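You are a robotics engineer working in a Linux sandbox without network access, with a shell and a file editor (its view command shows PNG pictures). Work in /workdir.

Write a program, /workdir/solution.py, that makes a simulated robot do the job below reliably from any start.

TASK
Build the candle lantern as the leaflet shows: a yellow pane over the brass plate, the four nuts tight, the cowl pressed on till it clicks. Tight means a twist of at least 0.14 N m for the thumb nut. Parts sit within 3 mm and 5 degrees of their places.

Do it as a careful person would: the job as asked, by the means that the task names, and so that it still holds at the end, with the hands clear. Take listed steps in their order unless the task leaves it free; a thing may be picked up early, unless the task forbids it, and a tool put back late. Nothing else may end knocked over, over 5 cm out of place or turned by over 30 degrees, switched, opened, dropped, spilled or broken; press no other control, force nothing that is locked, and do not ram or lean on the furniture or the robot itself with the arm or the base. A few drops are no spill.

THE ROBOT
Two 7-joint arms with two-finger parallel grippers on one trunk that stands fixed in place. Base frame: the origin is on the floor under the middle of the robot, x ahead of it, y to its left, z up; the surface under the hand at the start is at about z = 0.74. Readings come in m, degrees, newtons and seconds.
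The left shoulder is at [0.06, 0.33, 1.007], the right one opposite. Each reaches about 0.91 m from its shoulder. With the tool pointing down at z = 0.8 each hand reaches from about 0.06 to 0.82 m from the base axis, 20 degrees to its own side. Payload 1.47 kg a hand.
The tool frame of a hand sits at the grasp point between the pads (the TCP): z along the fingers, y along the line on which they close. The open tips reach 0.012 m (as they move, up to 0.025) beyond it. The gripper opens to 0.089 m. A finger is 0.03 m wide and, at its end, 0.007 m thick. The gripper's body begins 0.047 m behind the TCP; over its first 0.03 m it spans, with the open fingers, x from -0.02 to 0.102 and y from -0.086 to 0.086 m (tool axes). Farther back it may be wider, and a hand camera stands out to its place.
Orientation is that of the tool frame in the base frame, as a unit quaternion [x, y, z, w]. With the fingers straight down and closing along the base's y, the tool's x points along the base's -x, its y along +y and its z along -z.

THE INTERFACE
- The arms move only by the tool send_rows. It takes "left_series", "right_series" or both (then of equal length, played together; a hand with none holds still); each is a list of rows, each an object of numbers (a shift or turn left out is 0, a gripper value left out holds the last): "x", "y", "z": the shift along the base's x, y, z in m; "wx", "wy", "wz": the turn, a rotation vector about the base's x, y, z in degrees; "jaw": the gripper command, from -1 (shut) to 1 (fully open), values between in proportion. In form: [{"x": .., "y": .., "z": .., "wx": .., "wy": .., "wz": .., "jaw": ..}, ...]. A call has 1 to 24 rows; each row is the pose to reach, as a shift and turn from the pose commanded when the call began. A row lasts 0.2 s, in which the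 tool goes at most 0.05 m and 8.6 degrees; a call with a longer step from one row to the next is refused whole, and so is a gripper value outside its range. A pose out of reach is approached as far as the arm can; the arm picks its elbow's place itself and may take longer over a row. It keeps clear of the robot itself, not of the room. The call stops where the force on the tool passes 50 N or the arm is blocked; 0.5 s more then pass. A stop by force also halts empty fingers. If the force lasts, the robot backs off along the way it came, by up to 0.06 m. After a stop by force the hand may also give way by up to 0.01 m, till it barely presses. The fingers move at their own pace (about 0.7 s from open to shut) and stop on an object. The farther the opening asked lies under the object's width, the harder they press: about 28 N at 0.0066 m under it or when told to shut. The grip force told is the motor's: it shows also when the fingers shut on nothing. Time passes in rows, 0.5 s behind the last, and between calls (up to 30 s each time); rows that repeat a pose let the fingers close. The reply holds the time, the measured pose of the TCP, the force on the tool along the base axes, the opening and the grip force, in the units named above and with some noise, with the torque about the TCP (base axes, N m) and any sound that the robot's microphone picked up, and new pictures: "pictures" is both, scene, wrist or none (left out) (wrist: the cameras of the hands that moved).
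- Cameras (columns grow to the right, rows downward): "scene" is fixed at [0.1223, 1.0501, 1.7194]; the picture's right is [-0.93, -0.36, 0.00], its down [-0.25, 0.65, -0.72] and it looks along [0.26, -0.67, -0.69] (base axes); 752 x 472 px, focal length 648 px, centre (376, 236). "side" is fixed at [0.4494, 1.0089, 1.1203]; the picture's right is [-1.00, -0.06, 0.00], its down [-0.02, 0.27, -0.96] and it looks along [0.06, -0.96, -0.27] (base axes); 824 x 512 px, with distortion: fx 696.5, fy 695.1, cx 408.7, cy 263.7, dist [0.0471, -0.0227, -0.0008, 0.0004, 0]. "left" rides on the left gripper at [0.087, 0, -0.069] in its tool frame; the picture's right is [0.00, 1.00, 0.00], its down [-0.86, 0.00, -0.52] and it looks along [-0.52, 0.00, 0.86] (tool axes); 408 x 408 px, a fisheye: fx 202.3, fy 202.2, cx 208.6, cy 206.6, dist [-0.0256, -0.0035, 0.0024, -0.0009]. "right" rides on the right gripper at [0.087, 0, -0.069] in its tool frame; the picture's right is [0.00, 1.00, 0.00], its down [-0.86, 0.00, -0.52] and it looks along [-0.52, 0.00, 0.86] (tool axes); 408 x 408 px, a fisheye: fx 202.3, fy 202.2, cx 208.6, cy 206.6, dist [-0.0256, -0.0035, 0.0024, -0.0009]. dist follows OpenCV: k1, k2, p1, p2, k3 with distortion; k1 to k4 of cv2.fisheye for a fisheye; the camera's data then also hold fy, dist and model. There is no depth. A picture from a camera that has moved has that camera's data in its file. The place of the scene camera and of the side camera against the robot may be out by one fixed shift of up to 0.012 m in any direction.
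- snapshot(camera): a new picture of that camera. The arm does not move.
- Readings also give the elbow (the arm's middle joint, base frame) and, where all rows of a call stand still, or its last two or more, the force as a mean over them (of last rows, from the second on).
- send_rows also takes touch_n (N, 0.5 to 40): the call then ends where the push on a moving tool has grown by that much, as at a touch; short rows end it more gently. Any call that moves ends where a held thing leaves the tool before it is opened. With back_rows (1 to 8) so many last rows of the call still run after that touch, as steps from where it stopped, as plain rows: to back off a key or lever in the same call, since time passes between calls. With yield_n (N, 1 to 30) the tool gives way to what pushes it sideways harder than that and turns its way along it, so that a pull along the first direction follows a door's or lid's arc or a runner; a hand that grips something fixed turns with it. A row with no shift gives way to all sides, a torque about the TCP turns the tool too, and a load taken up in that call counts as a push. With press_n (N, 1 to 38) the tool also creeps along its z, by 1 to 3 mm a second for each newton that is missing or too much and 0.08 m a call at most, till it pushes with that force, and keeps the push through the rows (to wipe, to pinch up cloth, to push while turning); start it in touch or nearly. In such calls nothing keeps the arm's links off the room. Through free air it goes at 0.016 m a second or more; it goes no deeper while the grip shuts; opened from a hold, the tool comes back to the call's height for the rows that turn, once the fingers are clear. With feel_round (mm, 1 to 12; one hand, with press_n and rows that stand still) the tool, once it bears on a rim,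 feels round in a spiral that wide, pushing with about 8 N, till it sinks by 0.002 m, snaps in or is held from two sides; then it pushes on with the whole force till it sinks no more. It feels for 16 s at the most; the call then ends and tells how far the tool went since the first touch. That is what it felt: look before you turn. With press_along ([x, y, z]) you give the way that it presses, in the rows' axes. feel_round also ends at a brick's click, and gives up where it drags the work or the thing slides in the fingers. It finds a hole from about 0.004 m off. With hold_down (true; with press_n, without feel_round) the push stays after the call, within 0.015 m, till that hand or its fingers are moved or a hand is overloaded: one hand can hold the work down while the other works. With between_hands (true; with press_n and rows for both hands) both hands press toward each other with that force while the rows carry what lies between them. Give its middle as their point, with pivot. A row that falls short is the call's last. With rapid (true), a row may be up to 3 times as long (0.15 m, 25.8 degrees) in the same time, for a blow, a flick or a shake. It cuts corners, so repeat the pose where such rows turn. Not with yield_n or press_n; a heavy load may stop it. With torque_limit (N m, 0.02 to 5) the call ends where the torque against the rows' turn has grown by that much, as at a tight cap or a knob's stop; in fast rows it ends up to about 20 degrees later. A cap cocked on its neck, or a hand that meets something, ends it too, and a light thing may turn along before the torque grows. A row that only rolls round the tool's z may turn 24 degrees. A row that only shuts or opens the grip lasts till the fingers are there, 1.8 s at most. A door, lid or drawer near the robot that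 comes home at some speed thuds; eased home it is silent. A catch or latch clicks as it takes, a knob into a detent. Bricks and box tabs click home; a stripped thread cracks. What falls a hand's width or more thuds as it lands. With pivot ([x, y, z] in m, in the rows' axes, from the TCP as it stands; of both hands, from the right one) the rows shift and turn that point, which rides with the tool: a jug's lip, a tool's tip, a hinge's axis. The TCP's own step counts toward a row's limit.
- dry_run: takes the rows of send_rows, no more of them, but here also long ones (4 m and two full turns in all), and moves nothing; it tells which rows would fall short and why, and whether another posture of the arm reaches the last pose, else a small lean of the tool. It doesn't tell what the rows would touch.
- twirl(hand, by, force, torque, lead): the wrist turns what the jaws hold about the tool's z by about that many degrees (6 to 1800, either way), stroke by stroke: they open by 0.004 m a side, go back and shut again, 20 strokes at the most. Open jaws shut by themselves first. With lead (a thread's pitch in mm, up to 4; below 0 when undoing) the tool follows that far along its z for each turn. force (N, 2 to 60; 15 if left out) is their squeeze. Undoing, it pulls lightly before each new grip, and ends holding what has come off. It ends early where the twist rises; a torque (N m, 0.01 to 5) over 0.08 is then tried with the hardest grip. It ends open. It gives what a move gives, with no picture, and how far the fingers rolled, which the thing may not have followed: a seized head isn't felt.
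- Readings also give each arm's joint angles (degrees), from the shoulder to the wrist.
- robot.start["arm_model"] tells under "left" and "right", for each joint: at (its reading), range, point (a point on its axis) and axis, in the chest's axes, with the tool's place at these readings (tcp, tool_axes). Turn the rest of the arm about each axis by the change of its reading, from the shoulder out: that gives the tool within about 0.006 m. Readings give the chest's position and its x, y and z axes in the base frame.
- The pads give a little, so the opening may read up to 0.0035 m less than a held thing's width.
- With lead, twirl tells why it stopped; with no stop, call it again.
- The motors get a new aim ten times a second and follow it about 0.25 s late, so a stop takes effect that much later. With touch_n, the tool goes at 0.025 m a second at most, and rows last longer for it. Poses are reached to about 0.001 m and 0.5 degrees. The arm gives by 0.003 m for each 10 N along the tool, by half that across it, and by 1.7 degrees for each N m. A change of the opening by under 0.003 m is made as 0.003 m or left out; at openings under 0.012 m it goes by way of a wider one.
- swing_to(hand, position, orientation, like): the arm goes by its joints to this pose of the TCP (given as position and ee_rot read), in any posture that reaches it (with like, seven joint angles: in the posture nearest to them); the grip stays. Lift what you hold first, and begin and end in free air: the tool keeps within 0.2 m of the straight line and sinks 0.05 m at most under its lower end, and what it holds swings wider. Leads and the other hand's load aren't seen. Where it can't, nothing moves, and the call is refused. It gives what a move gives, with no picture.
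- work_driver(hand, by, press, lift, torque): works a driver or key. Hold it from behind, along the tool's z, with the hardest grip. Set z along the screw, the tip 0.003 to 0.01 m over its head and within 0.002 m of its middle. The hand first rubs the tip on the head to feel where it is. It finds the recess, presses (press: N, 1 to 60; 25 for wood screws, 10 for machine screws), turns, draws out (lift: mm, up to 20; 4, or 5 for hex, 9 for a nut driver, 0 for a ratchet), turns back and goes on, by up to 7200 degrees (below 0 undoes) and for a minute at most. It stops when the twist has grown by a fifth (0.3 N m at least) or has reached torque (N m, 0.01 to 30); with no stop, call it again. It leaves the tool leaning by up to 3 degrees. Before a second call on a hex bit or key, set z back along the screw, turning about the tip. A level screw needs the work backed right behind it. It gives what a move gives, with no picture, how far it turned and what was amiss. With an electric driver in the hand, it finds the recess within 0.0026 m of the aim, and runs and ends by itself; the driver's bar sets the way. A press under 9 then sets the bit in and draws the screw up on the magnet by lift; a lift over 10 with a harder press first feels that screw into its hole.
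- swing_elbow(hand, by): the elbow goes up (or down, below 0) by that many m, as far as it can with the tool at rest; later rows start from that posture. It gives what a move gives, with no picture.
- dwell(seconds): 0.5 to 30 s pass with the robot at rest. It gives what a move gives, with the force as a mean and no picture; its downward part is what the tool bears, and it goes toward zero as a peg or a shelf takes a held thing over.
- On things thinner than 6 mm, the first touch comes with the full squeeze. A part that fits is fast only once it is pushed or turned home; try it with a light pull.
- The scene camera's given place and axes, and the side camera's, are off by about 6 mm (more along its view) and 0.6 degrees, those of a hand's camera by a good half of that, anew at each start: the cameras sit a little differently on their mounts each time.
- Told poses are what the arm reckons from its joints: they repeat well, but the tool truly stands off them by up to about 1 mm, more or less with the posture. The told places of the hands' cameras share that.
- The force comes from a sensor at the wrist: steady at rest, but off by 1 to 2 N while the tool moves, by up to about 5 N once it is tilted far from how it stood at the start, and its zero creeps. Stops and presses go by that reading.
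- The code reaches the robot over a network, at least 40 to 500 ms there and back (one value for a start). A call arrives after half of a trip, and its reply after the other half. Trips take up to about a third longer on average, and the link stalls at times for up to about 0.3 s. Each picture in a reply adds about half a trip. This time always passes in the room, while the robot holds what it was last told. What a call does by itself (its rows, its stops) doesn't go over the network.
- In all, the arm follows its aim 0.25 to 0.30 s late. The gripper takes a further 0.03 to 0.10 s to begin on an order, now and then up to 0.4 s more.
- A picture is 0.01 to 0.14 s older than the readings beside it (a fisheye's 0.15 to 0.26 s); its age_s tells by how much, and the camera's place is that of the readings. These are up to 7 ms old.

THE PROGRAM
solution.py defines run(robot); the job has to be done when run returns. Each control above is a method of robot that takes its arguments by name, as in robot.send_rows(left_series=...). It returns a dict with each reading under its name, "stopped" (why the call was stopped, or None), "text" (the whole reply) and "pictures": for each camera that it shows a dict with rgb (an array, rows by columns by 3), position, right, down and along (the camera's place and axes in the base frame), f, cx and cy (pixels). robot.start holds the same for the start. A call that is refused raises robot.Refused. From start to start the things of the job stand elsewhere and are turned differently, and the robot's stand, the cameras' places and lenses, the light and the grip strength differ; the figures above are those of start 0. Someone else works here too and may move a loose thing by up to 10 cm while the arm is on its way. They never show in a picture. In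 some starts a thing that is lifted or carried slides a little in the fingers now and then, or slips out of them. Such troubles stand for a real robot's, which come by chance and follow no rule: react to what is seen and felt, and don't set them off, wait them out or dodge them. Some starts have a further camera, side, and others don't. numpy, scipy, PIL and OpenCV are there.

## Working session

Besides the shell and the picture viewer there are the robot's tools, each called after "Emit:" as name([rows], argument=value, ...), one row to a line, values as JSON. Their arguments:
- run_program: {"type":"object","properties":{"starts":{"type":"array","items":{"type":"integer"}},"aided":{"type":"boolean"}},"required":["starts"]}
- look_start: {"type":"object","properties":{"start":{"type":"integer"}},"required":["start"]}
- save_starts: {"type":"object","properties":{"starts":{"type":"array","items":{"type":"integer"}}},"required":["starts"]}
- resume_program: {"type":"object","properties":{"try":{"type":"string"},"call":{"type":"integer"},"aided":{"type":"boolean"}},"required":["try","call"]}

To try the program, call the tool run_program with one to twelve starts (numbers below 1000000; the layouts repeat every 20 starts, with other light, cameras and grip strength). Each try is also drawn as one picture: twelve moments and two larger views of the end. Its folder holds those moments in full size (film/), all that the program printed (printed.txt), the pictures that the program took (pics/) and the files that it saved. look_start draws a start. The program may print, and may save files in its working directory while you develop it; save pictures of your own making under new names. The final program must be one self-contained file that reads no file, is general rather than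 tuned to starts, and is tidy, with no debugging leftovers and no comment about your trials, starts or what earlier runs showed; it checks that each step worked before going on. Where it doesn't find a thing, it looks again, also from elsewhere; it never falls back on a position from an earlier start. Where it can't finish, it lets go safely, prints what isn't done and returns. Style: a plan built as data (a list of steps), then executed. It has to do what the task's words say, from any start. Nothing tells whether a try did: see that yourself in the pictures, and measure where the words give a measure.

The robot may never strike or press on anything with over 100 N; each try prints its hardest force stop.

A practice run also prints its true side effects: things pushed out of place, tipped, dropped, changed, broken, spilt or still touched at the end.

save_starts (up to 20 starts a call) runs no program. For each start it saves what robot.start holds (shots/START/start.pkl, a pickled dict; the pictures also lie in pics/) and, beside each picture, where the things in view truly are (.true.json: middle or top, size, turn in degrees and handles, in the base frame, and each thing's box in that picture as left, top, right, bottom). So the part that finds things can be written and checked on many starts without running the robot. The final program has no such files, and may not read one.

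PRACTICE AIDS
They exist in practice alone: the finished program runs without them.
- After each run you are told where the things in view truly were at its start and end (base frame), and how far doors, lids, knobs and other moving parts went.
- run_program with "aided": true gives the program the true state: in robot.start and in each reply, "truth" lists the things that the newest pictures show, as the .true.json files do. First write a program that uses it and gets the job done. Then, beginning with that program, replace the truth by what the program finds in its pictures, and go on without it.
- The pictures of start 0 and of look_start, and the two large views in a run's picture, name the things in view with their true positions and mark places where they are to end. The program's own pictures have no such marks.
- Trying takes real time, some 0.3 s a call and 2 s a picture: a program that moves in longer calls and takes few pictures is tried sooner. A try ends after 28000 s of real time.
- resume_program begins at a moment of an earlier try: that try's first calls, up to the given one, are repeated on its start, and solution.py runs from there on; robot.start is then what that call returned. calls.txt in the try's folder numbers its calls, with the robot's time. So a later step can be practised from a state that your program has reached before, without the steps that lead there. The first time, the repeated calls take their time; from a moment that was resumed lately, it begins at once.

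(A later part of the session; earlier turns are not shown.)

```bash
cd /workdir; cat src/e_hunt.py; cat src/c_parts.py
```

```text
# ---------------------------------------------------------------------------
# Finding a part that has fallen, whichever way it lies
# ---------------------------------------------------------------------------

ALIKE = [(WOOD, HOLE, COPPER), (BRASS, YELLOW, THREAD), (GREY, TIN), (BLACK, HOLE), (WAX,), (TEAL,)]


class Clues:
    """How much each pixel of a view speaks for a missing part, given the things that are known."""

    def __init__(self, view, colour, scene, table):
        size = view.rgb.shape[1::-1]
        pixels = np.mgrid[0.5:size[0]:2, 0.5:size[1]:2].T
        rays = view.rays(pixels)
        depth, material, _ = (layer.reshape(rays.shape[:2]) for layer in cast(scene, view.eye, rays.reshape(-1, 3)))
        spots = view.eye[:2] + rays[..., :2] * (TABLE_HEIGHT - view.eye[2]) / np.minimum(rays[..., 2:], -1e-3)
        beyond = ~np.all((spots > table[0]) & (spots < table[1]), -1) & np.isinf(depth)
        alike = [PAPER, *(other for group in ALIKE if colour in group for other in group)]
        explained = cv2.resize(ndimage.binary_dilation(np.isin(material, alike) | beyond).astype(np.float32), size)
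        tone, bare = view.tone(colour), view.tone(TABLE) * view.sound
        self.view, self.gain = view, view.clear * (tone * (1.0 - 0.9 * explained) - (1.0 - tone) * (0.4 + 0.6 * bare))
        self.depth = cv2.resize(np.minimum(depth, 9.0).astype(np.float32), size, interpolation=cv2.INTER_NEAREST)

    def at(self, points):
        """The gain at points (rows by columns by 3), which is 0 where they are hidden."""
        pixels = self.view.project(points)
        free = np.linalg.norm(points - self.view.eye, axis=-1) < self.view.colours(pixels, self.depth, cv2.INTER_NEAREST) + 2 * MM
        return self.view.colours(pixels, self.gain, cv2.INTER_LINEAR) * free


def outline_scores(clues, kind, rotations, centres):
    """For each pose of the part, the gain that its picture takes in."""
    points, normals = kind.shape.surface
    points, normals = (points - kind.centre) @ rotations.transpose(0, 2, 1) + centres[:, None], normals @ rotations.transpose(0, 2, 1)
    total = 0.0
    for clue in clues:
        rays = clue.view.eye - points
        total += (clue.at(points) * np.maximum((normals * unit(rays)).sum(-1), 0.0) / np.maximum((rays ** 2).sum(-1), 0.12 ** 2)).mean(1)
    return total


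def rough_poses(clues, kind, area):
    """Poses that suit the clues, the best first: a random search that keeps one for each direction of the part's axis."""
    (x0, y0), (x1, y1) = area
    cells = np.moveaxis(np.mgrid[x0:x1:2 * CELL, y0:y1:2 * CELL, TABLE_HEIGHT + CELL:TABLE_HEIGHT + 0.15:2 * CELL], 0, -1)
    cells = cells.reshape(len(cells), -1, 3)
    odds = np.maximum(sum(clue.at(cells) for clue in clues).ravel(), 0.0) ** 6 + 1e-12
    random, points = np.random.default_rng(0), kind.shape.surface[0] - kind.centre
    rotations = Rotation.random(2000, random).as_matrix()
    centres = random.choice(cells.reshape(-1, 3), 2000, p=odds / odds.sum()) - (rotations @ random.choice(points, 2000)[..., None])[..., 0]
    corners, radius = kind.shape.corners() - kind.centre, np.linalg.norm(points, axis=1).max()
    for size in np.geomspace(0.4, 0.03, 24):
        centres[:, 2] = np.maximum(centres[:, 2], TABLE_HEIGHT - (rotations[:, 2] @ corners.T).min(1))
        scores = outline_scores(clues, kind, rotations, centres)
        order = np.argsort(-scores)
        best = order[np.sort(np.unique(np.round(1.4 * rotations[order, :, 2]) @ [1, 3, 9], return_index=True)[1])]
        found = [(scores[i], compose(rotations[i], centres[i]) @ pose(*-kind.centre)) for i in best]
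        parents = np.r_[best, np.repeat(best, 8), np.repeat(best[:8], 24)]
        steps = random.normal(0, size, (len(parents), 6)) * (random.random((len(parents), 6)) < 0.5)
        steps[:len(best)] = 0
        rotations = Rotation.from_rotvec(steps[:, 3:]).as_matrix() @ rotations[parents]
        centres = centres[parents] + 0.5 * radius * steps[:, :3]
    return found


def laid(kind, place, scene):
    """The nearest pose in which the part lies square on what is under it."""
    centre, up = apply(place, kind.centre), place[2, :3]
    across = unit(up * [1, 1, 0]) if not kind.period else np.eye(3)[np.abs(up[:2]).argmax()] * np.sign(up)
    axis = UP * np.sign(up[2]) if abs(up[2]) > 0.7 else across
    place = place @ compose(Rotation.align_vectors([up], [axis])[0].as_matrix(), 0.0)
    place = shifted(place, *(centre - apply(place, kind.centre)))
    floor = max(TABLE_HEIGHT, centre[2] - cast(scene, centre, -UP[None])[0][0])
    return shifted(place, z=floor - apply(place, kind.shape.corners())[:, 2].min())


def steady(part, scene):
    """Whether the part's middle is over the places where it touches the table and other things."""
    points = apply(part.value, np.vstack([part.cloud, part.shape.surface[0]]))
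    gaps = np.min([points[:, 2] - TABLE_HEIGHT, *(shape.distance(apply(inverse(place), points)) for shape, place in scene)], 0)
    touching = points[gaps < max(gaps.min(), 0.0) + 1.5 * MM, :2].astype(np.float32)
    return gaps.min() < 3 * MM and cv2.pointPolygonTest(cv2.convexHull(touching), tuple(part.middle[:2]), True) > -1.5 * MM


def hunt(views, kind, known, area, table, hints=()):
    """The part of this kind that best explains what the known things do not, with a rating from 0 to 1."""
    scene = scene_of(known)
    clues = [Clues(view, kind.colour, scene, table) for view in views]
    poses = rough_poses(clues, kind, area)
    plain = sum(0.25 / math.dist(view.eye, poses[0][1][:3, 3]) ** 2 for view in views)      # the score of a part in full view
    best, centre, yaw = max(poses[0][0], 1.0), apply(poses[0][1], kind.centre), yaw_of(poses[0][1])
    leaning = [*hints, *(place for score, place in poses[:8] if score > 0.6 * best)]
    square = [laid(kind, place, scene) for place in [*leaning, downward(*centre, yaw) @ pose(*-kind.centre)]]
    found = []
    for starts, odds in ((leaning, 0.9), (square, 0.96), ([pose(*centre[:2], TABLE_HEIGHT + kind.stand, yaw)], 1.0)):
        for part in (Part(kind, place) for place in starts):
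            part.expect(3 * MM, 8) if starts is leaning else part.rest(3 * MM, 10)
            part.views = best_views(views, part, 6)
            fit([(view, [part]) for view in part.views], (), scene, (4.0, 2.5, 1.5, 1.0))
            share = outline_scores(clues, kind, part.value[None, :3, :3], part.middle[None])[0] / best
            buried = sum(np.mean(shape.distance(apply(inverse(place) @ part.value, kind.shape.surface[0])) < -3 * MM) for shape, place in scene)
            part.rating = odds * part.support * np.clip(share, 0.0, 1.0) ** 0.4 * min(1.0, 10 * best / plain) * max(0.0, 1 - 3 * buried)
            found.append(part)
    part = max(found, key=lambda part: part.rating * (1.0 if steady(part, scene) else 0.8))
    part.value, part.hunted = min((part.value @ flip for flip in kind.flips), key=tilt_of), True
    if not kind.period and 10 < tilt_of(part.value) < 170:      # its x axis is to point up
        part.value = part.value @ pose(yaw=math.degrees(math.atan2(part.value[2, 1], part.value[2, 0])))
    dbg("NOTE hunt", part, "tilt", round(tilt_of(part.value)), round(part.rating, 2), round(best / plain, 2), "" if steady(part, scene) else "unsteady", "" if part.rating == max(p.rating for p in found) else "swapped")
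    return part


def wrong_way_up(view, part):
    """Whether a close picture from above belies which end of a candle or a cowl is up, by the wick or by the hollow."""
    top = np.r_[part.middle[:2], part.top]
    if part.kind not in (CANDLE, COWL) or abs(part.value[2, 2]) < 0.98 or unit(view.eye - top)[2] < 0.7:
        return False
    radii = np.arange(15 if part.kind is CANDLE else 29) * 0.5 * MM
    spokes = top + np.array([np.outer(radii, pose(yaw=heading)[:3, 0]) for heading in ROUND])
    red, green, _ = np.moveaxis(np.log(view.colours(view.project(spokes)).clip(0) + 10), -1, 0)
    if part.kind is CANDLE:
        upright = (green - red).max() - np.median(green - red) > 0.2
    else:
        upright = np.median(np.abs(green[:, 4:] - green[:, :-4]).max(1)) < 0.4
    return upright != (part.value[2, 2] > 0)


# ---------------------------------------------------------------------------
# The kit and the gripper
# ---------------------------------------------------------------------------

TABLE_HEIGHT = 0.74
HALF, PLATE_TOP, ROD, ROD_TOP = 62 * MM, 16 * MM, 46 * MM, 123 * MM
POST_LENGTH, PANE_HEIGHT, FRAME_THICKNESS = 90 * MM, 86 * MM, 10 * MM
CORNERS = [(ROD, ROD), (-ROD, ROD), (-ROD, -ROD), (ROD, -ROD)]
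FILM = 0.05 * MM


def square(half, x=0.0, y=0.0):
    return rectangle(half, half, x, y)


def base_shape():
    shape = Shape().block(WOOD, square(HALF), 0, PLATE_TOP)
    for x, y in CORNERS:
        shape.drum(BRASS, 2.05 * MM, PLATE_TOP, 111 * MM, x, y, rims=False)
        shape.drum(THREAD, 2.45 * MM, 111 * MM, ROD_TOP - MM, x, y)
    return shape


def post_shape():
    """The grooves are in the faces towards +x and +y."""
    h, w, d = 10 * MM, 2.22 * MM, 6 * MM
    shape = Shape()
    for x0, x1, y0, y1 in [(-h, d, -h, d), (d, h, -h, -w), (d, h, w, h), (-h, -w, d, h), (w, d, d, h)]:
        shape.solid(WOOD, rectangle((x1 - x0) / 2, (y1 - y0) / 2, (x0 + x1) / 2, (y0 + y1) / 2), 0, POST_LENGTH)
    section = [(h, h), (w, h), (w, d), (-w, d), (-w, h), (-h, h), (-h, -h), (h, -h), (h, -w), (d, -w), (d, w), (h, w)]
    shape.cage(np.array(section), 0, POST_LENGTH)
    return shape.solid(HOLE, polygon(3.1 * MM), -FILM, POST_LENGTH + FILM).ring(3.1 * MM, POST_LENGTH)


def pane_shape(colour):
    chamfer = 3 * MM
    wide, narrow = rectangle(39.4 * MM, 1.4 * MM), rectangle(39.4 * MM - chamfer, 1.4 * MM)
    shape = Shape().block(colour, narrow, 0, chamfer, wide).block(colour, wide, PANE_HEIGHT - chamfer, PANE_HEIGHT, narrow)
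    shape.lines += [(np.r_[corner, chamfer], np.r_[corner, PANE_HEIGHT - chamfer]) for corner in wide]
    return shape.solid(colour, wide, chamfer, PANE_HEIGHT - chamfer)


def frame_shape():
    window, shape = 32 * MM, Shape()
    for middle in ((HALF + window) / 2, -(HALF + window) / 2):
        shape.solid(WOOD, rectangle((HALF - window) / 2, HALF, middle, 0), 0, FRAME_THICKNESS)
        shape.solid(WOOD, rectangle(window, (HALF - window) / 2, 0, middle), 0, FRAME_THICKNESS)
    for x, y in CORNERS:
        hole = square(3.35 * MM, x, y)
        shape.solid(HOLE, hole, 0, FRAME_THICKNESS + FILM).outline(hole, FRAME_THICKNESS)
    return shape.cage(square(HALF), 0, FRAME_THICKNESS).cage(square(window), 0, FRAME_THICKNESS)


def nut_shape():
    shape = Shape().drum(BRASS, 7 * MM, 0, 4 * MM).drum(BRASS, 11 * MM, 4 * MM, 14 * MM)
    return shape.solid(HOLE, polygon(2.5 * MM), -FILM, 14 * MM + FILM).ring(2.5 * MM, 14 * MM)


def hood_shape():
    shape = Shape().block(COPPER, square(30.5 * MM), 0, 6 * MM).block(COPPER, square(35 * MM), 6 * MM, 8.3 * MM)
    shape.block(COPPER, square(35 * MM), 8.3 * MM, 30 * MM, square(13 * MM))
    return shape.drum(COPPER, 11.8 * MM, 30 * MM, 49.3 * MM)


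def cowl_shape():
    shape = Shape().drum(BLACK, 15 * MM, 0, 8.3 * MM).drum(BLACK, 17.7 * MM, 8.3 * MM, 18 * MM)
    shape.solid(HOLE, polygon(12.3 * MM, sides=32), -FILM, 8 * MM).ring(12.3 * MM, 0)
    return shape.solid(BLACK, polygon(17.7 * MM), 18 * MM, 24 * MM, polygon(3 * MM), smooth=True)


def dish_shape():
    shape = Shape().drum(TIN, 23 * MM, 0.7 * MM, 16 * MM)
    return shape.solid(GREY, polygon(20 * MM, sides=32), 3 * MM, 16 * MM + FILM).ring(20 * MM, 16 * MM)


def candle_shape():
    return Shape().drum(WAX, 18.6 * MM, 2.4 * MM, 44.5 * MM)


def post_rack_shape():
    shape = Shape().block(PALE, rectangle(102 * MM, 18.5 * MM), 0, 10 * MM)
    for x in (-75, -25, 25, 75):
        shape.drum(BRASS, 2 * MM, 10 * MM, 30 * MM, x * MM)
    return shape


def tip_reach(gap):
    """How far the fingertips stand beyond the TCP at this opening."""
    return float(np.interp(gap, [0, 0.022, 0.036, 0.049, 0.067, 0.078, 0.089],
                           [0.0247, 0.0253, 0.0246, 0.023, 0.0194, 0.0163, 0.0125]))


@functools.lru_cache(64)
def gripper_shape(gap):
    """The fingers with their links, the body and the camera, in the tool frame."""
    tip = tip_reach(gap)
    shape = Shape()
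    for side in (1, -1):
        def slab(half_x, inner, outer):
            return rectangle(half_x, (outer - inner) / 2, 0, side * ((gap + inner + outer) / 2))

        shape.solid(ROBOT, slab(0.016, 0.0, 0.0075), tip - 0.04, tip)
        shape.solid(ROBOT, slab(0.016, 0.003, 0.012), tip - 0.05, tip - 0.009)
        shape.solid(ROBOT, slab(0.02, 0.004, 0.052 - 0.12 * gap), -0.08, -0.035)
        shape.solid(ROBOT, slab(0.02, 0.004, 0.05), -0.04, tip - 0.038, slab(0.018, 0.004, 0.02))
    shape.solid(ROBOT, rectangle(0.04, 0.05), -0.075, -0.045, rectangle(0.022, 0.05))
    shape.solid(ROBOT, rectangle(0.04, 0.05), -0.25, -0.075)
    shape.solid(ROBOT, rectangle(0.02, 0.018, 0.086), -0.25, -0.05)
    return shape.solid(ROBOT, rectangle(0.068, 0.03, 0.008), -0.25, -0.09)


def leaflet_shape():
    """The leaflet and the room behind it; its lower edge runs along y, and it leans back towards +x."""
    return Shape().block(PAPER, rectangle(0.12, 0.205, 0.12), 0, 0.26, rectangle(0.05, 0.205, 0.19))


@dataclass(eq=False)
class Grip:
    """A pose of the tool in the frame of a part."""
    place: np.ndarray
    width: float            # between the pads
    room: float = 16 * MM   # how much wider the fingers open to pass the part
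    doubt: float = 0.0      # counts against it when a grip is chosen


def can_stand(tool, width):
    """Whether a part can be stood on the table by a tool that has this pose in the part's frame."""
    return lean_of(tool) < MOST_LEAN and apply(tool, gripper_shape(width).corners())[:, 2].min() > -5 * MM


ROUND, SIDES = tuple(range(0, 360, 15)), (0, 90, 180, 270)
MOST_LEAN = 46.0
SIDEWAYS = turn([0, -90, 0])


def grips_round(tips, width, headings, *more):
    """The grips whose fingertips have the pose tips, turned about the part's axis."""
    return [Grip(pose(yaw=heading) @ drawn_back(tips, tip_reach(width)), width, *more) for heading in headings]


def side_grips(width, waist, digs, headings=ROUND, room=12 * MM):
    """Grips that leave the part free above its waist; the fingertips pass its axis by one of digs, best by the first."""
    return [grip for rank, dig in enumerate(digs) for grip in
            grips_round(pose(-dig * MM, 0, waist * MM - 15 * MM) @ SIDEWAYS @ pose(yaw=180), width * MM, headings, room, 3.0 + 3 * rank)]


def foot_grips(width, waist, headings=ROUND):
    return grips_round(pose(z=waist * MM), width * MM, headings, 16 * MM, 3.0)


@dataclass(eq=False)
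class Kind:
    """A sort of part: how it is recognised, and how it is gripped."""
    name: str
    shape: Shape
    colour: int
    level: float            # the height at which its section tells it best
    period: float           # the turn about the upright after which it is the same again; 0 if it is round
    count: int = 1
    width: float = 0.0      # between the pads
    tips: float = 0.0       # the fingertips' height above its foot
    headings: tuple = ROUND
    offsets: tuple = (0.0,)
    stand: float = 0.0      # the height of its foot in its rack
    waist: float = 0.0      # the height that parts the fingers of two hands when one gives it to the other
    odd_grips: list = ()    # for when it lies on its side or upside down
    flip_axis: tuple = ()   # half a turn about this axis leaves it the same
    parallax: float = 0.0   # what the camera's slanted view puts its aim out by, along the tool's x

    def __post_init__(self):
        self.height = self.shape.corners()[:, 2].max()
        self.centre = UP * self.height / 2
        self.flips = [np.eye(4)]
        if self.flip_axis:
            self.flips.append(pose(*self.centre) @ turn(180 * unit(np.array(self.flip_axis))) @ pose(*-self.centre))

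    def grips(self, lean=0.0, above=0.0):
        """Its grips from above, with the fingertips no lower than above."""
        tips = max(above, self.tips) + 0.015 * abs(math.sin(math.radians(lean)))
        return [grip for offset in self.offsets
                for grip in grips_round(downward(0, offset, tips, 0) @ turn([0, lean, 0]), self.width, self.headings)]

    def pinches(self):
        """Grips from every direction on any two of its sides, for where there is no room for the others."""
        grips, points, room = [], self.shape.edge_points(self.centre, MM)[0], 8 * MM
        for heading, angle in itertools.product(SIDES if self.period else ROUND[::2], ROUND):
            frame = pose(yaw=heading) @ turn([0, angle, 0])
            local = apply(inverse(frame), points)
            width = round(np.ptp(local[:, 1]), 4)
            x, _, z = local[np.abs(local[:, 1]) > width / 2 - 0.2 * MM].T       # what the pads can touch
            offsets = np.linspace(x.min() - 2 * MM, x.max() + 2 * MM, 3 + int(np.ptp(x) / 0.03))
            for offset, dig in itertools.product(offsets, (20, 13, 7)):
                padded = np.abs(x - offset) < 14 * MM
                place = frame @ pose(offset, 0, z[padded].min(initial=1.0) + dig * MM - tip_reach(width))
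                if padded.any() and width < 0.08 and gripper_shape(width + room).distance(apply(inverse(place), points[::4])).min() > MM:
                    grips.append(Grip(place, width, room, 17 - dig / 4 + 2 * (offset in offsets[[0, -1]]) - 4 * can_stand(place, width)))
        return sorted(grips, key=lambda grip: grip.doubt)


DIAGONAL = ROD * math.sqrt(2)
PANE = dict(level=72 * MM, period=180, count=2, width=3 * MM, tips=50 * MM, headings=(0, 180), stand=8 * MM,
            waist=48 * MM, flip_axis=(0, 1, 0),
            odd_grips=[*side_grips(78.8, 48, (7, 2.8), (90, 270), 7 * MM), *side_grips(78.8, 28, (7, 2.8), (90, 270), 7 * MM),
                       *side_grips(3, 46, (-15, -28), (0, 180))])
BASE = Kind("base", base_shape(), WOOD, 10 * MM, 90, 1, 4.5 * MM, 85 * MM, (45, 135, 225, 315), (DIAGONAL, -DIAGONAL))
DISH = Kind("dish", dish_shape(), GREY, 13 * MM, 0, 1, 46 * MM, 6 * MM,
            waist=7.5 * MM, odd_grips=side_grips(46, 7.5, (10,)) + foot_grips(46, 7.5))
CANDLE = Kind("candle", candle_shape(), WAX, 30 * MM, 0, 1, 38 * MM, 17 * MM,
              waist=21 * MM, odd_grips=side_grips(38, 21, (12, 5)) + foot_grips(38, 21))
POST = Kind("post", post_shape(), WOOD, 70 * MM, 360, 4, 20 * MM, 52 * MM, SIDES, stand=10 * MM, waist=48 * MM, flip_axis=(1, 1, 0),
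            odd_grips=side_grips(20, 48, (7, 0), SIDES) + side_grips(20, 22, (7, 0), SIDES))
YELLOW_PANE = Kind("yellow pane", pane_shape(YELLOW), YELLOW, **PANE)
TEAL_PANE = Kind("teal pane", pane_shape(TEAL), TEAL, **PANE)
FRAME = Kind("frame", frame_shape(), WOOD, 7 * MM, 90, 1, 30 * MM, 1.5 * MM, SIDES, (47 * MM, -47 * MM), flip_axis=(1, 1, 0),
             odd_grips=grips_round(pose(36 * MM, 0, 5 * MM) @ SIDEWAYS @ pose(yaw=90), 10 * MM, SIDES, 16 * MM, 3.0))
NUT = Kind("nut", nut_shape(), BRASS, 10 * MM, 0, 4, 22 * MM, 3.5 * MM,
           waist=8.5 * MM, odd_grips=side_grips(22, 8.5, (7,)) + foot_grips(22, 8.5), parallax=0.8 * MM)
HOOD = Kind("hood", hood_shape(), COPPER, 8 * MM, 90, 1, 24 * MM, 33 * MM,
            waist=18 * MM, odd_grips=side_grips(70, 18, (0, -15), SIDES) + foot_grips(70, 18, SIDES))
COWL = Kind("cowl", cowl_shape(), BLACK, 13 * MM, 0, 1, 36 * MM, 5 * MM,
            waist=12 * MM, odd_grips=side_grips(36, 12, (7, 3)) + foot_grips(36, 12), parallax=-0.5 * MM)
LEAFLET = Kind("leaflet", leaflet_shape(), PAPER, 3 * MM, 180)
POST_RACK = Kind("post rack", post_rack_shape(), PALE, 0, 180)
PANE_RACK = Kind("pane rack", Shape().block(PALE, rectangle(44.5 * MM, 68 * MM), 0, 20 * MM), PALE, 0, 180)
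PANES, RACKS = (YELLOW_PANE, TEAL_PANE), (POST_RACK, PANE_RACK)
```

```bash
cd /workdir; cat src/g_bench.py src/i_plan.py
```

```text
# ---------------------------------------------------------------------------
# The bench: what is where, moving over it, and looking
# ---------------------------------------------------------------------------

PARK = (0.28, 0.5, 1.05)
SURVEY = {"left": [(0.36, 0.44, -45), (0.54, 0.42, -135), (0.54, 0.20, 135), (0.36, 0.24, 45)],
          "right": [(0.36, -0.38, 45), (0.54, -0.36, 135), (0.54, -0.14, -135), (0.36, -0.12, -45)]}
SURVEY_HEIGHT = 1.0
KIT = (BASE, FRAME, HOOD, CANDLE, POST, TEAL_PANE, YELLOW_PANE, DISH, COWL, NUT)


def area_around(point, radius):
    middle = np.clip(point[:2], *SEARCH_AREA)
    return np.clip(middle - radius, *SEARCH_AREA), np.clip(middle + radius, *SEARCH_AREA)


class Bench:
    def __init__(self, robot):
        self.robot = robot
        self.hands = [Hand(robot, "left"), Hand(robot, "right")]
        self.parts, self.base = [], None
        self.table = SEARCH_AREA
        self.field = None       # an outline round the kit as it was laid out

    def standing(self, *without):
        return [part for part in self.parts if not part.held and part not in without]

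    def lantern(self):
        return [part for part in self.parts if part.seat is not None]

    def loose(self, *kinds):
        return [part for part in self.standing() if part.kind in kinds and part.seat is None]

    def scene(self, *without):
        return scene_of(self.standing(*without))

    # Moving

    def clearance(self, tool, gap, *without):
        """The room between the gripper and the table or the things on it, up to 30 mm."""
        gripper = gripper_shape(gap)
        corners = apply(tool, gripper.corners())
        room = [0.03, 20 * (corners[:, 2].min() - TABLE_HEIGHT)]
        for part in self.standing(*without):
            if min(room) < 0:
                break
            if part.kind is LEAFLET:
                room.append(part.shape.distance(apply(inverse(part.value), corners)).min() - 8 * MM)
            elif apart(part.value, tool) < 0.35:
                local = apply(inverse(tool) @ part.value, part.cloud)
                room.append(gripper.distance(local[np.hypot(local[:, 0], local[:, 1]) < 0.14]).min(initial=1.0))
                if corners[:, 2].min() < part.top and room[-1] < 0.07:
                    room.append(part.shape.distance(apply(inverse(part.value), corners)).min())
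        return min(room)

    def travel_height(self, below=0.025):
        """The height of the TCP at which what hangs this far below it clears everything."""
        tops = [part.top for part in self.standing() if part.kind is not LEAFLET]
        return max(tops + [TABLE_HEIGHT + 0.1]) + 0.03 + below

    def cost(self, hand, tool, gap, below, *without):
        """How awkward it is to come down to this pose, at the last along the fingers; infinite if it cannot be done."""
        near = drawn_back(tool, 0.05)
        above = at_height(near, max(tool[2, 3], self.travel_height(below)))
        if not (hand.reaches(tool) and hand.reaches(above)):
            return math.inf
        room = math.inf
        for stage in (tool, near, above):
            room = min(room, self.clearance(stage, gap, *without))
            if room < 0.6 * MM:
                return math.inf
        roll = abs(hand.roll(tool)) / 120
        return 0.01 / room + 0.2 * roll + roll ** 4 + max(0.0, hand.stretch(above) - 0.6) / 0.02 + lean_of(tool) / 10

    def other(self, hand):
        return self.hands[hand is self.hands[0]]

    def rise(self, hand):
        height = self.travel_height(hand.hanging())
        if hand.tool[2, 3] < height - 3 * MM:
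            hand.move(at_height(hand.aim, height))

    def travel(self, hand, goal, jaw=None):
        """Bring the hand to where it is over goal and clear of everything, with the other hand out of the way."""
        self.park(self.other(hand))
        self.cross(hand, at_height(goal, max(self.travel_height(hand.hanging(goal)), goal[2, 3])), jaw)

    def cross(self, hand, goal, jaw=None):
        """Go over everything to goal. A hand that leans far is only turned while upright, or its wrist would flip."""
        self.rise(hand)
        if lean_of(hand.aim) > 30 and abs(wrap(yaw_of(goal) - yaw_of(hand.aim))) > 10:
            hand.move(hand.within_reach(unleaned(hand.aim)))
        if lean_of(goal) > 30 and abs(wrap(yaw_of(goal) - yaw_of(hand.aim))) > 10:
            hand.move(hand.within_reach(unleaned(goal)), jaw=jaw, aloft=True)
        hand.move(goal, jaw=jaw, aloft=True)

    def park(self, hand):
        goal = downward(PARK[0], hand.side * PARK[1], PARK[2], 180)
        if apart(hand.tool, goal) > 0.02:
            self.cross(hand, goal)

    # Looking

    def survey(self):
        """Pictures of the whole table, from both hands."""
        views = []
        for hand in self.hands:
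            for x, y, yaw in SURVEY[hand.name]:
                self.travel(hand, downward(x, y, SURVEY_HEIGHT, yaw), jaw=1.0)
                views.append(hand.look())
        return views

    def look_from(self, spot, bearing, distance):
        """A picture of spot from this side of it, as a list that is empty if no hand gets there."""
        eyes = [spot[:2] + (distance + more) * pose(yaw=bearing)[:2, 0] for more in (0.0, 0.05, 0.1)]
        hands = [hand for hand in self.hands if hand.held] or sorted(self.hands, key=lambda hand: math.dist(hand.tool[:2, 3], eyes[0]))
        for eye, hand, swivel in itertools.product(eyes, hands, (0, 35, -35)):
            tool = downward(*eye, self.travel_height(hand.hanging()), bearing + 180 + swivel) @ pose(-MOUNT[0, 3])
            if hand.reaches(tool, EASY_REACH) and math.dist(tool[:2, 3], hand.shoulder[:2]) > 0.2 and self.clearance(tool, OPEN) > 0.02:
                with contextlib.suppress(OutOfReach):
                    self.travel(hand, tool, None if hand.held else 1.0)
                    return [hand.look()]
        return []

    def look_around(self, spot, distance=0.14, first=180):
        """Pictures of spot from all sides, or from where the hands are if they get to none."""
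        views = [view for bearing in SIDES for view in self.look_from(spot, first + bearing, distance)]
        return views or [hand.look() for hand in self.hands]

    def refine(self, views, parts, extra=(), reaches=(5.0, 3.0, 1.5, 1.0)):
        unknowns = [view.slack for view in views] + list(extra)
        fit([(view, parts) for view in views], unknowns, self.scene(*parts), reaches)

    def find_kit(self):
        """Find every part, and with their help how the cameras sit on the hands."""
        for hand in reversed(self.hands):
            hand.swing(downward(0.36, hand.side * 0.44, PARK[2], 180))
        views, mounts = self.survey(), [hand.mount for hand in self.hands]
        self.parts = find_leaflet(views)
        large = []
        for kind in KIT[:4]:
            likely = (Part(kind, place) for _, place in candidates(views, kind, TABLE_HEIGHT, SEARCH_AREA))
            large += itertools.islice((part for part in likely if not part.overlaps(self.parts + large)), 1)
        for part in large:
            part.rest(4 * MM, 5)
        self.refine(views, large, mounts, (8.0, 6.0, 4.0, 2.5, 1.5))
        self.table = find_table(views)
        self.find_missing(views, self.table)
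        for part in self.loose(*KIT):
            part.rest(4 * MM, 5)
        self.refine(views, self.loose(*KIT), mounts, (3.0, 1.5, 1.0))
        dbg("mounts", *[offset_from(MOUNT, mount.value) * S6 for mount in mounts])
        self.parts = find_leaflet(views) + self.loose(*KIT)
        for bearing in (180, 270, 0, 90):
            if self.missing():
                views = views + [view for y in (0.4, 0.05, -0.3) for view in self.look_from(np.array([0.46, y]), bearing, 0.12)]
                self.find_missing(views, SEARCH_AREA)
        if self.missing():
            raise Trouble("not found: " + ", ".join(kind.name for kind in self.missing()))
        self.place_racks()
        corners = np.vstack([apply(part.value, part.shape.corners()) for part in self.parts if part.kind is not LEAFLET])
        self.field = cv2.convexHull(corners[:, :2].astype(np.float32))
        for post in self.loose(POST):
            self.find_grooves(views, post)

    def missing(self):
        """The kind of each part that is not accounted for."""
        return [kind for kind in KIT for _ in range(kind.count - sum(part.kind is kind for part in self.parts))]

    def find_missing(self, views, area):
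        for kind in dict.fromkeys(self.missing()):
            self.parts += recognise(views, kind, self.standing(), self.missing().count(kind), area)

    def place_racks(self):
        """The racks are under the posts and the panes."""
        for rack, kinds, across in ((POST_RACK, (POST,), 0), (PANE_RACK, PANES, 90)):
            spots = np.array([part.value[:2, 3] for part in self.loose(*kinds)])
            along = np.linalg.svd(spots - spots.mean(0))[2][0]
            yaw = math.degrees(math.atan2(along[1], along[0])) + across
            self.parts.append(Part(rack, pose(*spots.mean(0), TABLE_HEIGHT, yaw)))

    def find_grooves(self, views, post):
        """Turn the post's frame to where the pictures show its grooves; returns how clearly they do."""
        scores = groove_scores(views, post, self.scene(post))
        post.value = post.value @ pose(yaw=SIDES[scores.argmax()])
        dbg("grooves", scores)
        return np.diff(np.sort(scores))[-1]

    def find_plate(self, views):
        """Turn the base's frame so that the brass plate is on its -y side, or opposite, which serves as well."""
        tried = set()
        while True:
            scores = plate_scores(views, self.base, self.scene(self.base))
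            on_x, on_y = scores[::2].max(), scores[1::2].max()
            dbg("plate", scores * 100)
            if abs(on_x - on_y) > 0.02 and (max(on_x, on_y) > 0.015 or min(on_x, on_y) < -0.015):
                break
            if len(tried) == 4:
                raise Trouble("the brass plate is not to be seen")
            side = max(set(range(4)) - tried, key=lambda side: scores[side])
            tried.add(side)
            views = views + self.look_from(self.base.middle, yaw_of(self.base.value) + SIDES[side], HALF + 0.14)
        if on_x > on_y:
            self.move_lantern(self.base.value @ pose(yaw=90))

    def move_lantern(self, place):
        for part in self.lantern():
            part.value = place @ part.seat

    def sight_lantern(self, views):
        """Follow the lantern as a whole, then let each of its parts settle; returns whether it is there."""
        parts, back = self.lantern(), inverse(self.base.value)
        shape = Shape()
        for part in parts:
            shape.add(part.shape, back @ part.value)
        level = pose(*self.base.value[:2, 3], TABLE_HEIGHT, yaw_of(self.base.value))
        whole = Body(shape, level, (3 * MM, 3 * MM, 0.2 * MM), (*LEVEL, 3))
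        others, slacks = self.scene(*parts) + views[-1].load, [view.slack for view in views]
        fit([(view, [whole]) for view in views], slacks, others, (6.0, 4.0, 2.5, 1.5))
        if whole.support < 0.5:
            dbg("LANTERN LOST", whole)
            return False
        for part in parts:
            part.value = whole.value @ part.seat
            play, tilt, twist = (0.05, 0.02, 0.05) if part is self.base else (0.5, 0.35, 1.5) if part.kind is POST else (0.7, 0.05, 0.7)
            part.expect(np.array([play, play, 0.3]) * MM, (tilt, tilt, twist))
        fit([(view, parts) for view in views], slacks, others, (2.0, 1.5, 1.0))
        dbg("lantern", self.base, round(whole.support, 2))
        return True

    def seek_lantern(self):
        """Find the lantern again after it has been moved."""
        slab = next((part for part in self.lantern() if part.kind is FRAME), self.base)
        for distance in (0.14, 0.22):
            old, views = self.base.value, self.look_around(self.base.middle, distance)
            area = area_around(self.base.middle, distance + 0.1)
            for _, place in candidates(views, slab.kind, TABLE_HEIGHT + slab.seat[2, 3], area)[:4]:
                yaw = yaw_of(old) + wrap(yaw_of(place) - yaw_of(old), 90)
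                self.move_lantern(pose(*place[:2, 3], TABLE_HEIGHT, yaw))
                if self.sight_lantern(views):
                    return
            self.move_lantern(old)
        raise Trouble("the lantern is not to be found")

    def review(self, views, area):
        """Bring what is known about the things in the area up to date, and forget those that are no longer there."""
        def shown(part):
            return np.all((area[0] < part.middle[:2]) & (part.middle[:2] < area[1])) and len(best_views(views, part)) > 1

        if self.base and shown(self.base) and not self.sight_lantern(views):
            self.seek_lantern()
        for part in filter(shown, self.loose(*KIT)):
            if polish(views, part, self.scene(part), 3 * MM) < LIKELY or part.support < 0.4:
                dbg("gone", part)
                self.parts.remove(part)

    def seek(self, spot):
        """Look round spot, and then over the whole table, until every part is accounted for."""
        for area in ([] if spot is None else [area_around(spot, 0.2)]) + [self.table]:
            views = self.survey() if area is self.table else self.look_around(spot)
            self.review(views, area)
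            for kind in self.missing():
                part = hunt(views, kind, self.standing(), area, self.table)
                if part.rating > 0.1:
                    closer = part.views[:4] + self.look_around(part.middle, 0.11, 135)
                    part = hunt(closer, kind, self.standing(), area_around(part.middle, 0.1), self.table, [part.value])
                    self.parts += [part] if part.rating > 0.38 else []
            for post in self.loose(POST):
                self.find_grooves(post.views, post)
            if not self.missing():
                return


# ---------------------------------------------------------------------------
# The plan
# ---------------------------------------------------------------------------

RECESS, POCKET = 13 * MM, 13 * MM
POST_TOP = POCKET + POST_LENGTH
FRAME_TOP = POST_TOP + FRAME_THICKNESS
HOOD_FOOT = FRAME_TOP - 6.5 * MM
COWL_FOOT = HOOD_FOOT + 41 * MM


@dataclass
class Step:
    name: str
    action: object
    arguments: tuple = ()


def make_plan():
    """The leaflet's steps, in the frame of a base whose brass plate is on its -y side."""
    def fit_in(name, *seat):
        return Step(name, Builder.install, (Seat(*seat),))

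    plan = [Step("the parts found", Builder.find_kit),
            Step("the base within reach, its brass plate found", Builder.bring_base),
            fit_in("the dish into the recess", DISH, pose(z=RECESS), PLATE_TOP),
            fit_in("the candle into the dish", CANDLE, pose(z=RECESS + 3 * MM), RECESS + 16 * MM, DISH)]
    for i, (x, y) in enumerate(CORNERS):
        plan.append(fit_in(f"post {i + 1} over its rod", POST, pose(x, y, POCKET, 180 + 90 * i), ROD_TOP))
    for i, (kind, yaw) in enumerate([(YELLOW_PANE, 0), (YELLOW_PANE, 180), (TEAL_PANE, 90), (TEAL_PANE, 270)]):
        plan.append(fit_in(f"{kind.name} {i % 2 + 1} into its grooves", kind, pose(yaw=yaw) @ pose(0, -ROD, PLATE_TOP), POST_TOP, POST))
    plan.append(fit_in("the frame over the rods", FRAME, pose(z=POST_TOP), ROD_TOP))
    for i, (x, y) in enumerate(CORNERS[::2] + CORNERS[1::2]):
        plan.append(fit_in(f"nut {i + 1} onto its rod", NUT, pose(x, y, FRAME_TOP), ROD_TOP, BASE, 5 * MM))
        plan.append(Step(f"nut {i + 1} tight", Builder.tighten, plan[-1].arguments))
    plan.append(fit_in("the hood into the frame", HOOD, pose(z=HOOD_FOOT), FRAME_TOP, FRAME))
    plan.append(fit_in("the cowl onto the chimney", COWL, pose(z=COWL_FOOT), HOOD_FOOT + 50 * MM, HOOD, 1.5 * MM, 25.0))
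    plan.append(Step("the cowl clicked home", Builder.click, plan[-1].arguments))
    return plan


def run(robot):
    builder, plan = Builder(robot), make_plan()
    if STATE: restore(builder, STATE); plan = plan[STATE["step"]:]  # dev
    try:
        while plan:
            keep(builder, len(make_plan()) - len(plan))  # dev
            builder.carry_out(plan[0])
            plan.pop(0)
    except Exception as trouble:
        print(f"Stopped, as {trouble}. Not done: " + "; ".join(step.name for step in plan))
    finally:
        builder.withdraw()
```

```bash
cd /workdir; sed -n 1,330p src/h_builder.py
```

```text
# ---------------------------------------------------------------------------
# Handling the parts
# ---------------------------------------------------------------------------

MEETING = np.array([0.43, -0.1, 0.98])      # where one hand gives a part to the other
STROKE = 150.0          # how far the wrist rolls to either side of its middle
PITCH = 0.8 * MM
TWIST = 0.145           # N m: a nut that holds this much at rest is tight
HOLD = 7.0              # N: the push that keeps the lantern from turning with a nut


def tactics(kind):
    """For each attempt at fitting a part: where to set it down (mm, mm, degrees from the aim), and whether to feel round."""
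    if kind in PANES:
        return [([(0, 0, 0), (0, 0.7, 0), (0, -0.7, 0), (0, 0, 1), (0, 0, -1), (2, 0, 0), (-2, 0, 0)], False)] * 2
    near, wide = ([(0, 0, 0)] + [(x, y, 0) for x, y in polygon(radius, sides=6)[[3, 0, 2, 5, 4, 1]]] for radius in (0.8, 1.4))
    feeling = (near[:2], True)
    if kind in (POST, HOOD):
        return [feeling] * 4
    return [feeling] * (kind is COWL) + [(near, False), (wide, False), feeling, feeling]


@dataclass
class Seat:
    """Where a part belongs, in the base's frame."""
    kind: Kind
    place: np.ndarray
    entry: float            # the height of its foot where it first meets the lantern
    host: Kind = BASE       # the sort of part that takes it
    proud: float = 0.0      # how far above its place it comes to rest if it is only set on
    push: float = 0.0       # the force that clicks it home from there

    def places(self):
        return [self.place @ pose(yaw=yaw) for yaw in np.arange(0, 360, self.kind.period or 30)]


@dataclass
class Way:
    """How a part gets from where it is to a place."""
    cost: float
    hand: Hand = None
    grip: Grip = None
    index: int = 0


class Builder(Bench):
    def __init__(self, robot):
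        super().__init__(robot)
        self.barred = []    # a hand and a pose, for each grip that has failed
        self.dragged = []   # where a part lay and which way it was pulled, for each pull

    # Choosing

    def reach_cost(self, hand, part, grip, *without):
        tool = part.value @ grip.place
        if lean_of(tool) > MOST_LEAN or any(other is hand and np.allclose(tool[:3, :3], barred[:3, :3], atol=0.15)
                                            and math.dist(tool[:3, 3], barred[:3, 3]) < 8 * MM for other, barred in self.barred):
            return math.inf
        return grip.doubt + self.cost(hand, tool, grip.width + grip.room, max(0.025, grip.place[2, 3]), part, *without)

    def ways(self, part, places, leans=(0,)):
        """The best way to take the part to one of places."""
        best = Way(math.inf)
        for hand in self.hands:
            placing = {}
            for grip in (grip for lean in leans for grip in part.kind.grips(lean)):
                cost = self.reach_cost(hand, part, grip)
                for index, tool in enumerate(place @ grip.place for place in places if cost < best.cost):
                    key = (np.round(tool, 4) + 0.0).tobytes()
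                    if key not in placing:
                        placing[key] = self.cost(hand, tool, grip.width + 10 * MM, grip.place[2, 3], part)
                    if cost + placing[key] < best.cost:
                        best = Way(cost + placing[key], hand, grip, index)
        return best

    def any_way(self, part, grips, *without):
        """The best of these ways to take hold of a part, however it lies; its frame is flipped to suit."""
        best, values = Way(math.inf), [part.value @ flip for flip in part.kind.flips]
        for grip, index, hand in itertools.product([*part.kind.grips(), *grips], range(len(values)), self.hands):
            part.value = values[index]
            if grip.doubt + lean_of(part.value @ grip.place) / 10 < best.cost:
                best = min(best, Way(self.reach_cost(hand, part, grip, *without), hand, grip, index), key=lambda way: way.cost)
        part.value = values[best.index]
        return best

    def free_spots(self, part, radius, near):
        """Places on the table for the part, those with the most room and nearest to near first."""
        spots = [spot for spot in np.mgrid[0.28:0.69:0.015, -0.3:0.46:0.015].reshape(2, -1).T
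                 if cv2.pointPolygonTest(self.field, tuple(spot), True) > radius]
        things = np.vstack([apply(other.value, other.cloud[other.cloud[:, 2] < 0.1][::3])[:, :2] for other in self.standing(part)])
        room = np.array([np.linalg.norm(things - spot, axis=1).min() for spot in spots]) - radius
        rating = np.minimum(room, 0.06) - 0.05 * np.linalg.norm(spots - near[:2], axis=1)
        return [pose(*spots[i], TABLE_HEIGHT) for i in np.argsort(-rating) if room[i] > 0.012]

    def occupant(self, seat):
        return next((part for part in self.lantern() if part.kind is seat.kind and apart(part.seat, seat.place) < 5 * MM), None)

    # Picking up and putting down

    def sight(self, views, part, spread):
        """Fit the part to pictures taken on the way to it."""
        if part.seat is not None:
            if not self.sight_lantern(views):
                raise Lost("the lantern is not where it was", spot=part.middle)
            return
        before = part.middle
        part.rest(spread, spread / MM, 0.5 * MM)
        self.refine(views, [part], reaches=(7.0, 4.0, 2.5, 1.5, 1.0))
        share = cover(views[-1:], part, self.scene(part))
        dbg("sight", part, round(share, 2), (part.middle - before) * 1000)
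        if not (part.support > 0.4 and share > 0.1 and part.support + share > 0.9):
            raise Lost(f"the {part.kind.name} is not where it was", part, before)

    def look_beside(self, hand, tool, distance, jaw=None):
        """A picture from over this pose of the tool, but to one side, so that the fingers do not hide what is there."""
        tools = [at_height(unleaned(tool), self.travel_height()) @ pose(0, side * distance) for side in (1, -1)]
        tool = min(tools, key=lambda tool: (not hand.reaches(tool), self.clearance(tool, OPEN) < 0.01, abs(hand.stretch(tool) - 0.4)))
        self.travel(hand, hand.within_reach(tool), jaw)
        return hand.look()

    def reach_for(self, hand, part, grip):
        """Bring the open fingers round the part, looking twice on the way."""
        flat = part.kind in PANES and grip.width < 5 * MM       # the camera will see it edge on
        depth = tip_reach(grip.width) - apply(inverse(grip.place), part.shape.corners())[:, 2].min()

        def short_of_it(distance):
            return drawn_back(part.value @ grip.place, distance)

        views = [self.look_beside(hand, short_of_it(0.0), 0.1 if flat else 0.04, jaw_for(grip.width + grip.room))]
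        self.sight(views, part, 4 * MM)
        self.travel(hand, short_of_it(depth + 0.02))
        hand.lower([(short_of_it(depth + 0.02)[2, 3], 0.01)], TOUCH)
        views.append(hand.look())
        self.sight(views, part, MM if flat else 2 * MM)
        if part.kind is POST and not part.astray:
            before = part.value
            self.find_grooves(part.views + views, part)
            if not np.allclose(part.value, before):
                raise Trouble("the post's grooves face another way")
        if part.hunted and wrong_way_up(views[-1], part):
            part.value = part.value @ pose(z=part.kind.height) @ FLIP
            raise Trouble(f"the {part.kind.name} is the other way up")
        hand.move(short_of_it(depth + 0.012), 0.01)
        if hand.advance(short_of_it(0.0), 0.01) > 2.5 * MM:
            hand.move(short_of_it(depth + 0.012), 0.01)
            raise Lost(f"the fingers met something on the way to the {part.kind.name}", part)

    def grasp(self, hand, part, grip):
        hand.shut()
        dbg("shut", hand.gap, hand.force)
        if abs(hand.gap + 0.5 * MM - grip.width) > min(3 * MM, 0.5 * grip.width):
            hand.open(grip.width + grip.room)
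            raise Lost(f"the {part.kind.name} is not between the fingers", part, hand.tool[:3, 3])

    def take(self, hand, part, grip, place):
        """Shut the fingers on the part, which is at place; the pads centre it and square it up."""
        self.grasp(hand, part, grip)
        off = offset_from(hand.tool, place @ grip.place) * [1, 0, 1, 0, 1, 0]
        part.grasp = part.value = nudged(np.eye(4), off) @ inverse(grip.place)
        part.held, hand.held, hand.span = True, part, grip.width

    def pick(self, way, part):
        hand, tool, astray = way.hand, part.value @ way.grip.place, part.astray
        try:
            self.reach_for(hand, part, way.grip)
            self.take(hand, part, way.grip, part.value)
        except Trouble as trouble:
            if astray or isinstance(trouble, OutOfReach):
                self.barred.append((hand, tool))
            raise
        dbg("LIFT", part.kind.name, hand.reply["t"], hand.tool[:3, 3])
        hand.move(drawn_back(hand.aim, 0.02), 0.007)
        self.rise(hand)

    def release(self, hand):
        part = hand.held
        part.value, part.held, hand.held = hand.tool @ part.value, False, None
        hand.open(hand.span + 10 * MM)

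    def put_down(self, hand, goal):
        """Set the held part on the table, where it stands if the tool is at goal and it has not slid."""
        part = hand.held
        self.travel(hand, goal)
        hand.lower([(goal[2, 3] + 0.025, 0.01), (goal[2, 3] - 8 * MM, 1.5 * MM)], TOUCH)
        dbg("put down, short", (hand.tool[2, 3] - goal[2, 3]) * 1000)
        if not hand.stopped or hand.tool[2, 3] - goal[2, 3] > 0.04:
            raise Trouble(f"the {part.kind.name} does not come down on the table")
        self.release(hand)
        part.value = goal @ part.grasp
        if hand.span < 4 * MM:      # a pane on its edge is steadied till the fingers are off it
            hand.open(hand.span + 3 * MM)
            dbg("NOTE steadied", hand.gap * 1000, hand.force)
            hand.move(drawn_back(hand.aim, 0.05), 0.007)
        self.rise(hand)
        self.seek(part.middle)

    def set_aside(self, hand):
        """Stand the held part on a free spot; if the grip does not allow that, lay it there."""
        part = hand.held
        place = np.eye(4) if can_stand(inverse(part.grasp), hand.span) else laid(part.kind, FLIP @ part.grasp, [])
        tool, points = place @ inverse(part.grasp), apply(place, part.cloud)
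        lowest = min(points[:, 2].min(), apply(tool, gripper_shape(hand.span + 0.02).corners())[:, 2].min() - 0.2 * MM)
        tool, points = shifted(tool, *-points.mean(0)[:2], -lowest), points - points.mean(0)
        for spot in self.free_spots(part, 0.85 * np.hypot(*points[:, :2].T).max(), hand.tool[:3, 3]):
            goals = [spot @ pose(yaw=yaw) @ tool for yaw in range(0, 360, 30)]
            costs = [self.cost(hand, goal, hand.span + 0.02, tool[2, 3]) for goal in goals]
            if min(costs) < 4 + lean_of(tool) / 10:
                return self.put_down(hand, goals[np.argmin(costs)])
        raise Trouble(f"there is no room for the {part.kind.name}")

    def relay(self, part, suits, turns):
        """Set the part down elsewhere on the table, at a spot that suits what is to follow."""
        for spot in self.free_spots(part, 0.85 * np.hypot(*part.cloud[:, :2].T).max(), part.middle):
            places = [spot @ pose(yaw=yaw_of(part.value) + yaw) for yaw in turns]
            if suits(places[0]):
                way = self.ways(part, places)
                if way.cost > 4:
                    way = self.ways(part, places, (0, 12, -12, 24, -24))
                if way.hand:
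                    dbg("RELAY", part.kind.name, way.hand.name, way.cost, lean_of(way.grip.place), spot[:2, 3])
                    self.pick(way, part)
                    return self.put_down(way.hand, places[way.index] @ inverse(part.grasp))
        if not self.retrieve(part):
            raise Trouble(f"the {part.kind.name} cannot be brought within reach")

    # Putting a fallen part back on its feet

    def hand_over(self, giver):
        """Give a part that is held by its side or its foot to the other hand, which takes it from its top."""
        part, kind, taker = giver.held, giver.held.kind, self.other(giver)
        lean = 90 if tilt_of(part.value) < 45 else 45

        def leaned(hand, yaw):
            return turn([-hand.side * lean, 0, 0]) @ downward(0, 0, 0, hand.side * yaw)

        tool, part.value = next((leaned(giver, yaw), part.value @ flip) for yaw in (90, 180, -90) for flip in kind.flips
                                if (leaned(giver, yaw) @ part.value @ flip)[:3, 2] @ leaned(taker, 0)[:3, 2] < -0.9
                                and inverse(part.value @ flip)[2, 3] < kind.centre[2] + 3 * MM)
        self.travel(giver, shifted(tool, *(MEETING - apply(tool @ part.value, UP * kind.waist))))
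        place, camera = giver.tool @ part.value, leaned(taker, 90 if lean == 90 else -90)[:3, 0] + [0.05, 0, 0]
        grip = max(kind.grips(above=kind.waist + 1.2 * MM), key=lambda grip: (place @ grip.place)[:3, 0] @ camera)
        goal, empty = place @ grip.place, taker
        self.cross(taker, drawn_back(goal, 0.12), jaw_for(grip.width + 8 * MM))
        try:
            taker.move(drawn_back(goal, kind.height - kind.waist + 0.01), 0.02)
            taker.advance(drawn_back(goal, 6 * MM), 5 * MM)
            taker.advance(goal, MM)
            dbg("NOTE over", kind.name, (inverse(taker.tool) @ goal)[2, 3] * 1000, taker.force, bool(taker.stopped))
            if taker.stopped:
                taker.send([drawn_back(taker.aim, MM)] * 2)
            self.take(taker, part, grip, place)
            giver.held, empty = None, giver
            giver.open(giver.span + 10 * MM)
        finally:
            empty.move(drawn_back(empty.aim, 0.12), 0.02)
            self.park(empty)
        return taker

    def pulls(self, part):
        """Shifts along the table by which the part gains room and at most brushes past things, the best first."""
        own, middle = apply(part.value, part.cloud), part.middle
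        things = np.vstack([apply(other.value, other.cloud) for other in self.standing(part)])
        things = things[np.linalg.norm(things - middle, axis=1) < 0.28]
        higher, low = things[:, 2] > own[:, 2:] + 2 * MM, things[:, 2] < TABLE_HEIGHT + 0.04

        def room(spot):
            free = (np.linalg.norm(things[:, :2] - spot[:2], axis=1) + 0.04 * low).min(initial=0.11)
            return min(free, 0.2 + cv2.pointPolygonTest(self.field, tuple(spot[:2]), True), *(spot[:2] - self.table[0]))

        gains = []
        for along, across in (pose(yaw=heading)[:3, :2].T for heading in ROUND):
            if any(math.dist(spot, middle) < 8 * MM and way @ along > 0.8 for spot, way in self.dragged):
                continue
            ahead, aside = (things @ axis - (own @ axis)[:, None] for axis in (along, across))
            met = np.where(higher & (ahead > 0) & (np.abs(aside) < 2 * MM), ahead, np.inf).min(0)
            squarely = 1 - np.abs(aside.max(0) + aside.min(0)) / np.ptp(own @ across)
            for length in np.arange(0.02, 0.17, 0.02):
                gain = room(middle + length * along) - room(middle) - 0.1 * length - 0.08 * squarely[met < length].max(initial=0)
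                if gain > -0.03:
                    there = Part(part.kind, shifted(part.value, *(length * along)))
                    gains.append((gain + 0.3 / max(6.0, self.any_way(there, part.kind.odd_grips, part).cost), length * along))
        return [shift for gain, shift in sorted(gains, key=lambda pair: -pair[0]) if gain > 0]

    def drag(self, part):
        """Pull a part into the open with the shut fingertips pressing on it; returns whether there was a way to."""
        points, normals = part.shape.surface
        tops = apply(part.value, 0.7 * points + 0.3 * (part.kind.centre + normals * ((points - part.kind.centre) * normals).sum(1)[:, None]))
        tops = tops[normals @ part.value[2, :3] > 0.6][:16]
        tools = [downward(*top, yaw) @ turn([0, lean, 0]) @ pose(0.015 * np.sign(lean), 0, -tip_reach(0.0))
                 for top in tops for yaw in range(0, 360, 30) for lean in (0, 20, -20, 35, -35)]
        ways = [(self.cost(hand, tool, 0.0, 0.025, part) + 100 * math.dist(apply(tool, UP * tip_reach(0.0)), part.middle), hand, tool)
                for tool in tools for hand in self.hands]
        ways = sorted((way for way in ways if way[0] < math.inf), key=lambda way: way[0])[:60]
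        shifts = self.pulls(part)[:16]
        for shift, (_, hand, tool) in itertools.product(shifts + [0.4 * shift for shift in shifts], ways):
            path = [shifted(tool, *(share * shift)) for share in np.linspace(-0.15, 1, 24).clip(0)]
            if hand.reaches(path[-1]) and all(self.clearance(stage, 0.0, part) > 2 * MM for stage in path[:2:-2]):
                dbg("NOTE drag", part, hand.name, shift * 1000, round(lean_of(tool)))
                self.dragged.append((part.middle, unit(shift)))
                self.travel(hand, drawn_back(tool, 0.03), jaw=-1.0)
                hand.lower([(drawn_back(tool, 0.03)[2, 3], 0.01)], TOUCH)
                push = max(0.0, hand.force[2]) + 5.0
                if not hand.stopped and hand.advance(drawn_back(tool, -3 * MM), 2 * MM) < 0.012:
                    hand.send([stage @ inverse(tool) @ hand.aim for stage in path], press_n=push, press_along=[0, 0, -1])
                dbg("NOTE dragged", hand.force, (hand.tool[:3, 3] - tool[:3, 3]) * 1000)
                self.rise(hand)
                self.parts.remove(part)
                self.seek(part.middle + shift)
                return True
        return False

    def retrieve(self, part):
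        """Get the part into the open, and onto its feet if the grip allows; returns whether there was a way to."""
        way = self.any_way(part, [*part.kind.odd_grips, *part.kind.pinches])
        if not way.hand:
            return self.drag(part)
        dbg("NOTE retrieve", part, way.cost, way.hand.name, "odd" if way.grip in part.kind.odd_grips else "", round(tilt_of(way.grip.place)), round(lean_of(part.value @ way.grip.place)))
        self.pick(way, part)
        self.set_aside(self.hand_over(way.hand) if way.grip in part.kind.odd_grips else way.hand)
        return True

    def tidy(self):
        """Stand the parts that have fallen over, or onto something, on the table again; the highest first."""
        for _ in range(8):
            fallen = sorted((part for part in self.loose(*KIT) if part.astray), key=lambda part: -part.middle[2])
            if not any(self.retrieve(part) for part in fallen):
                return
```

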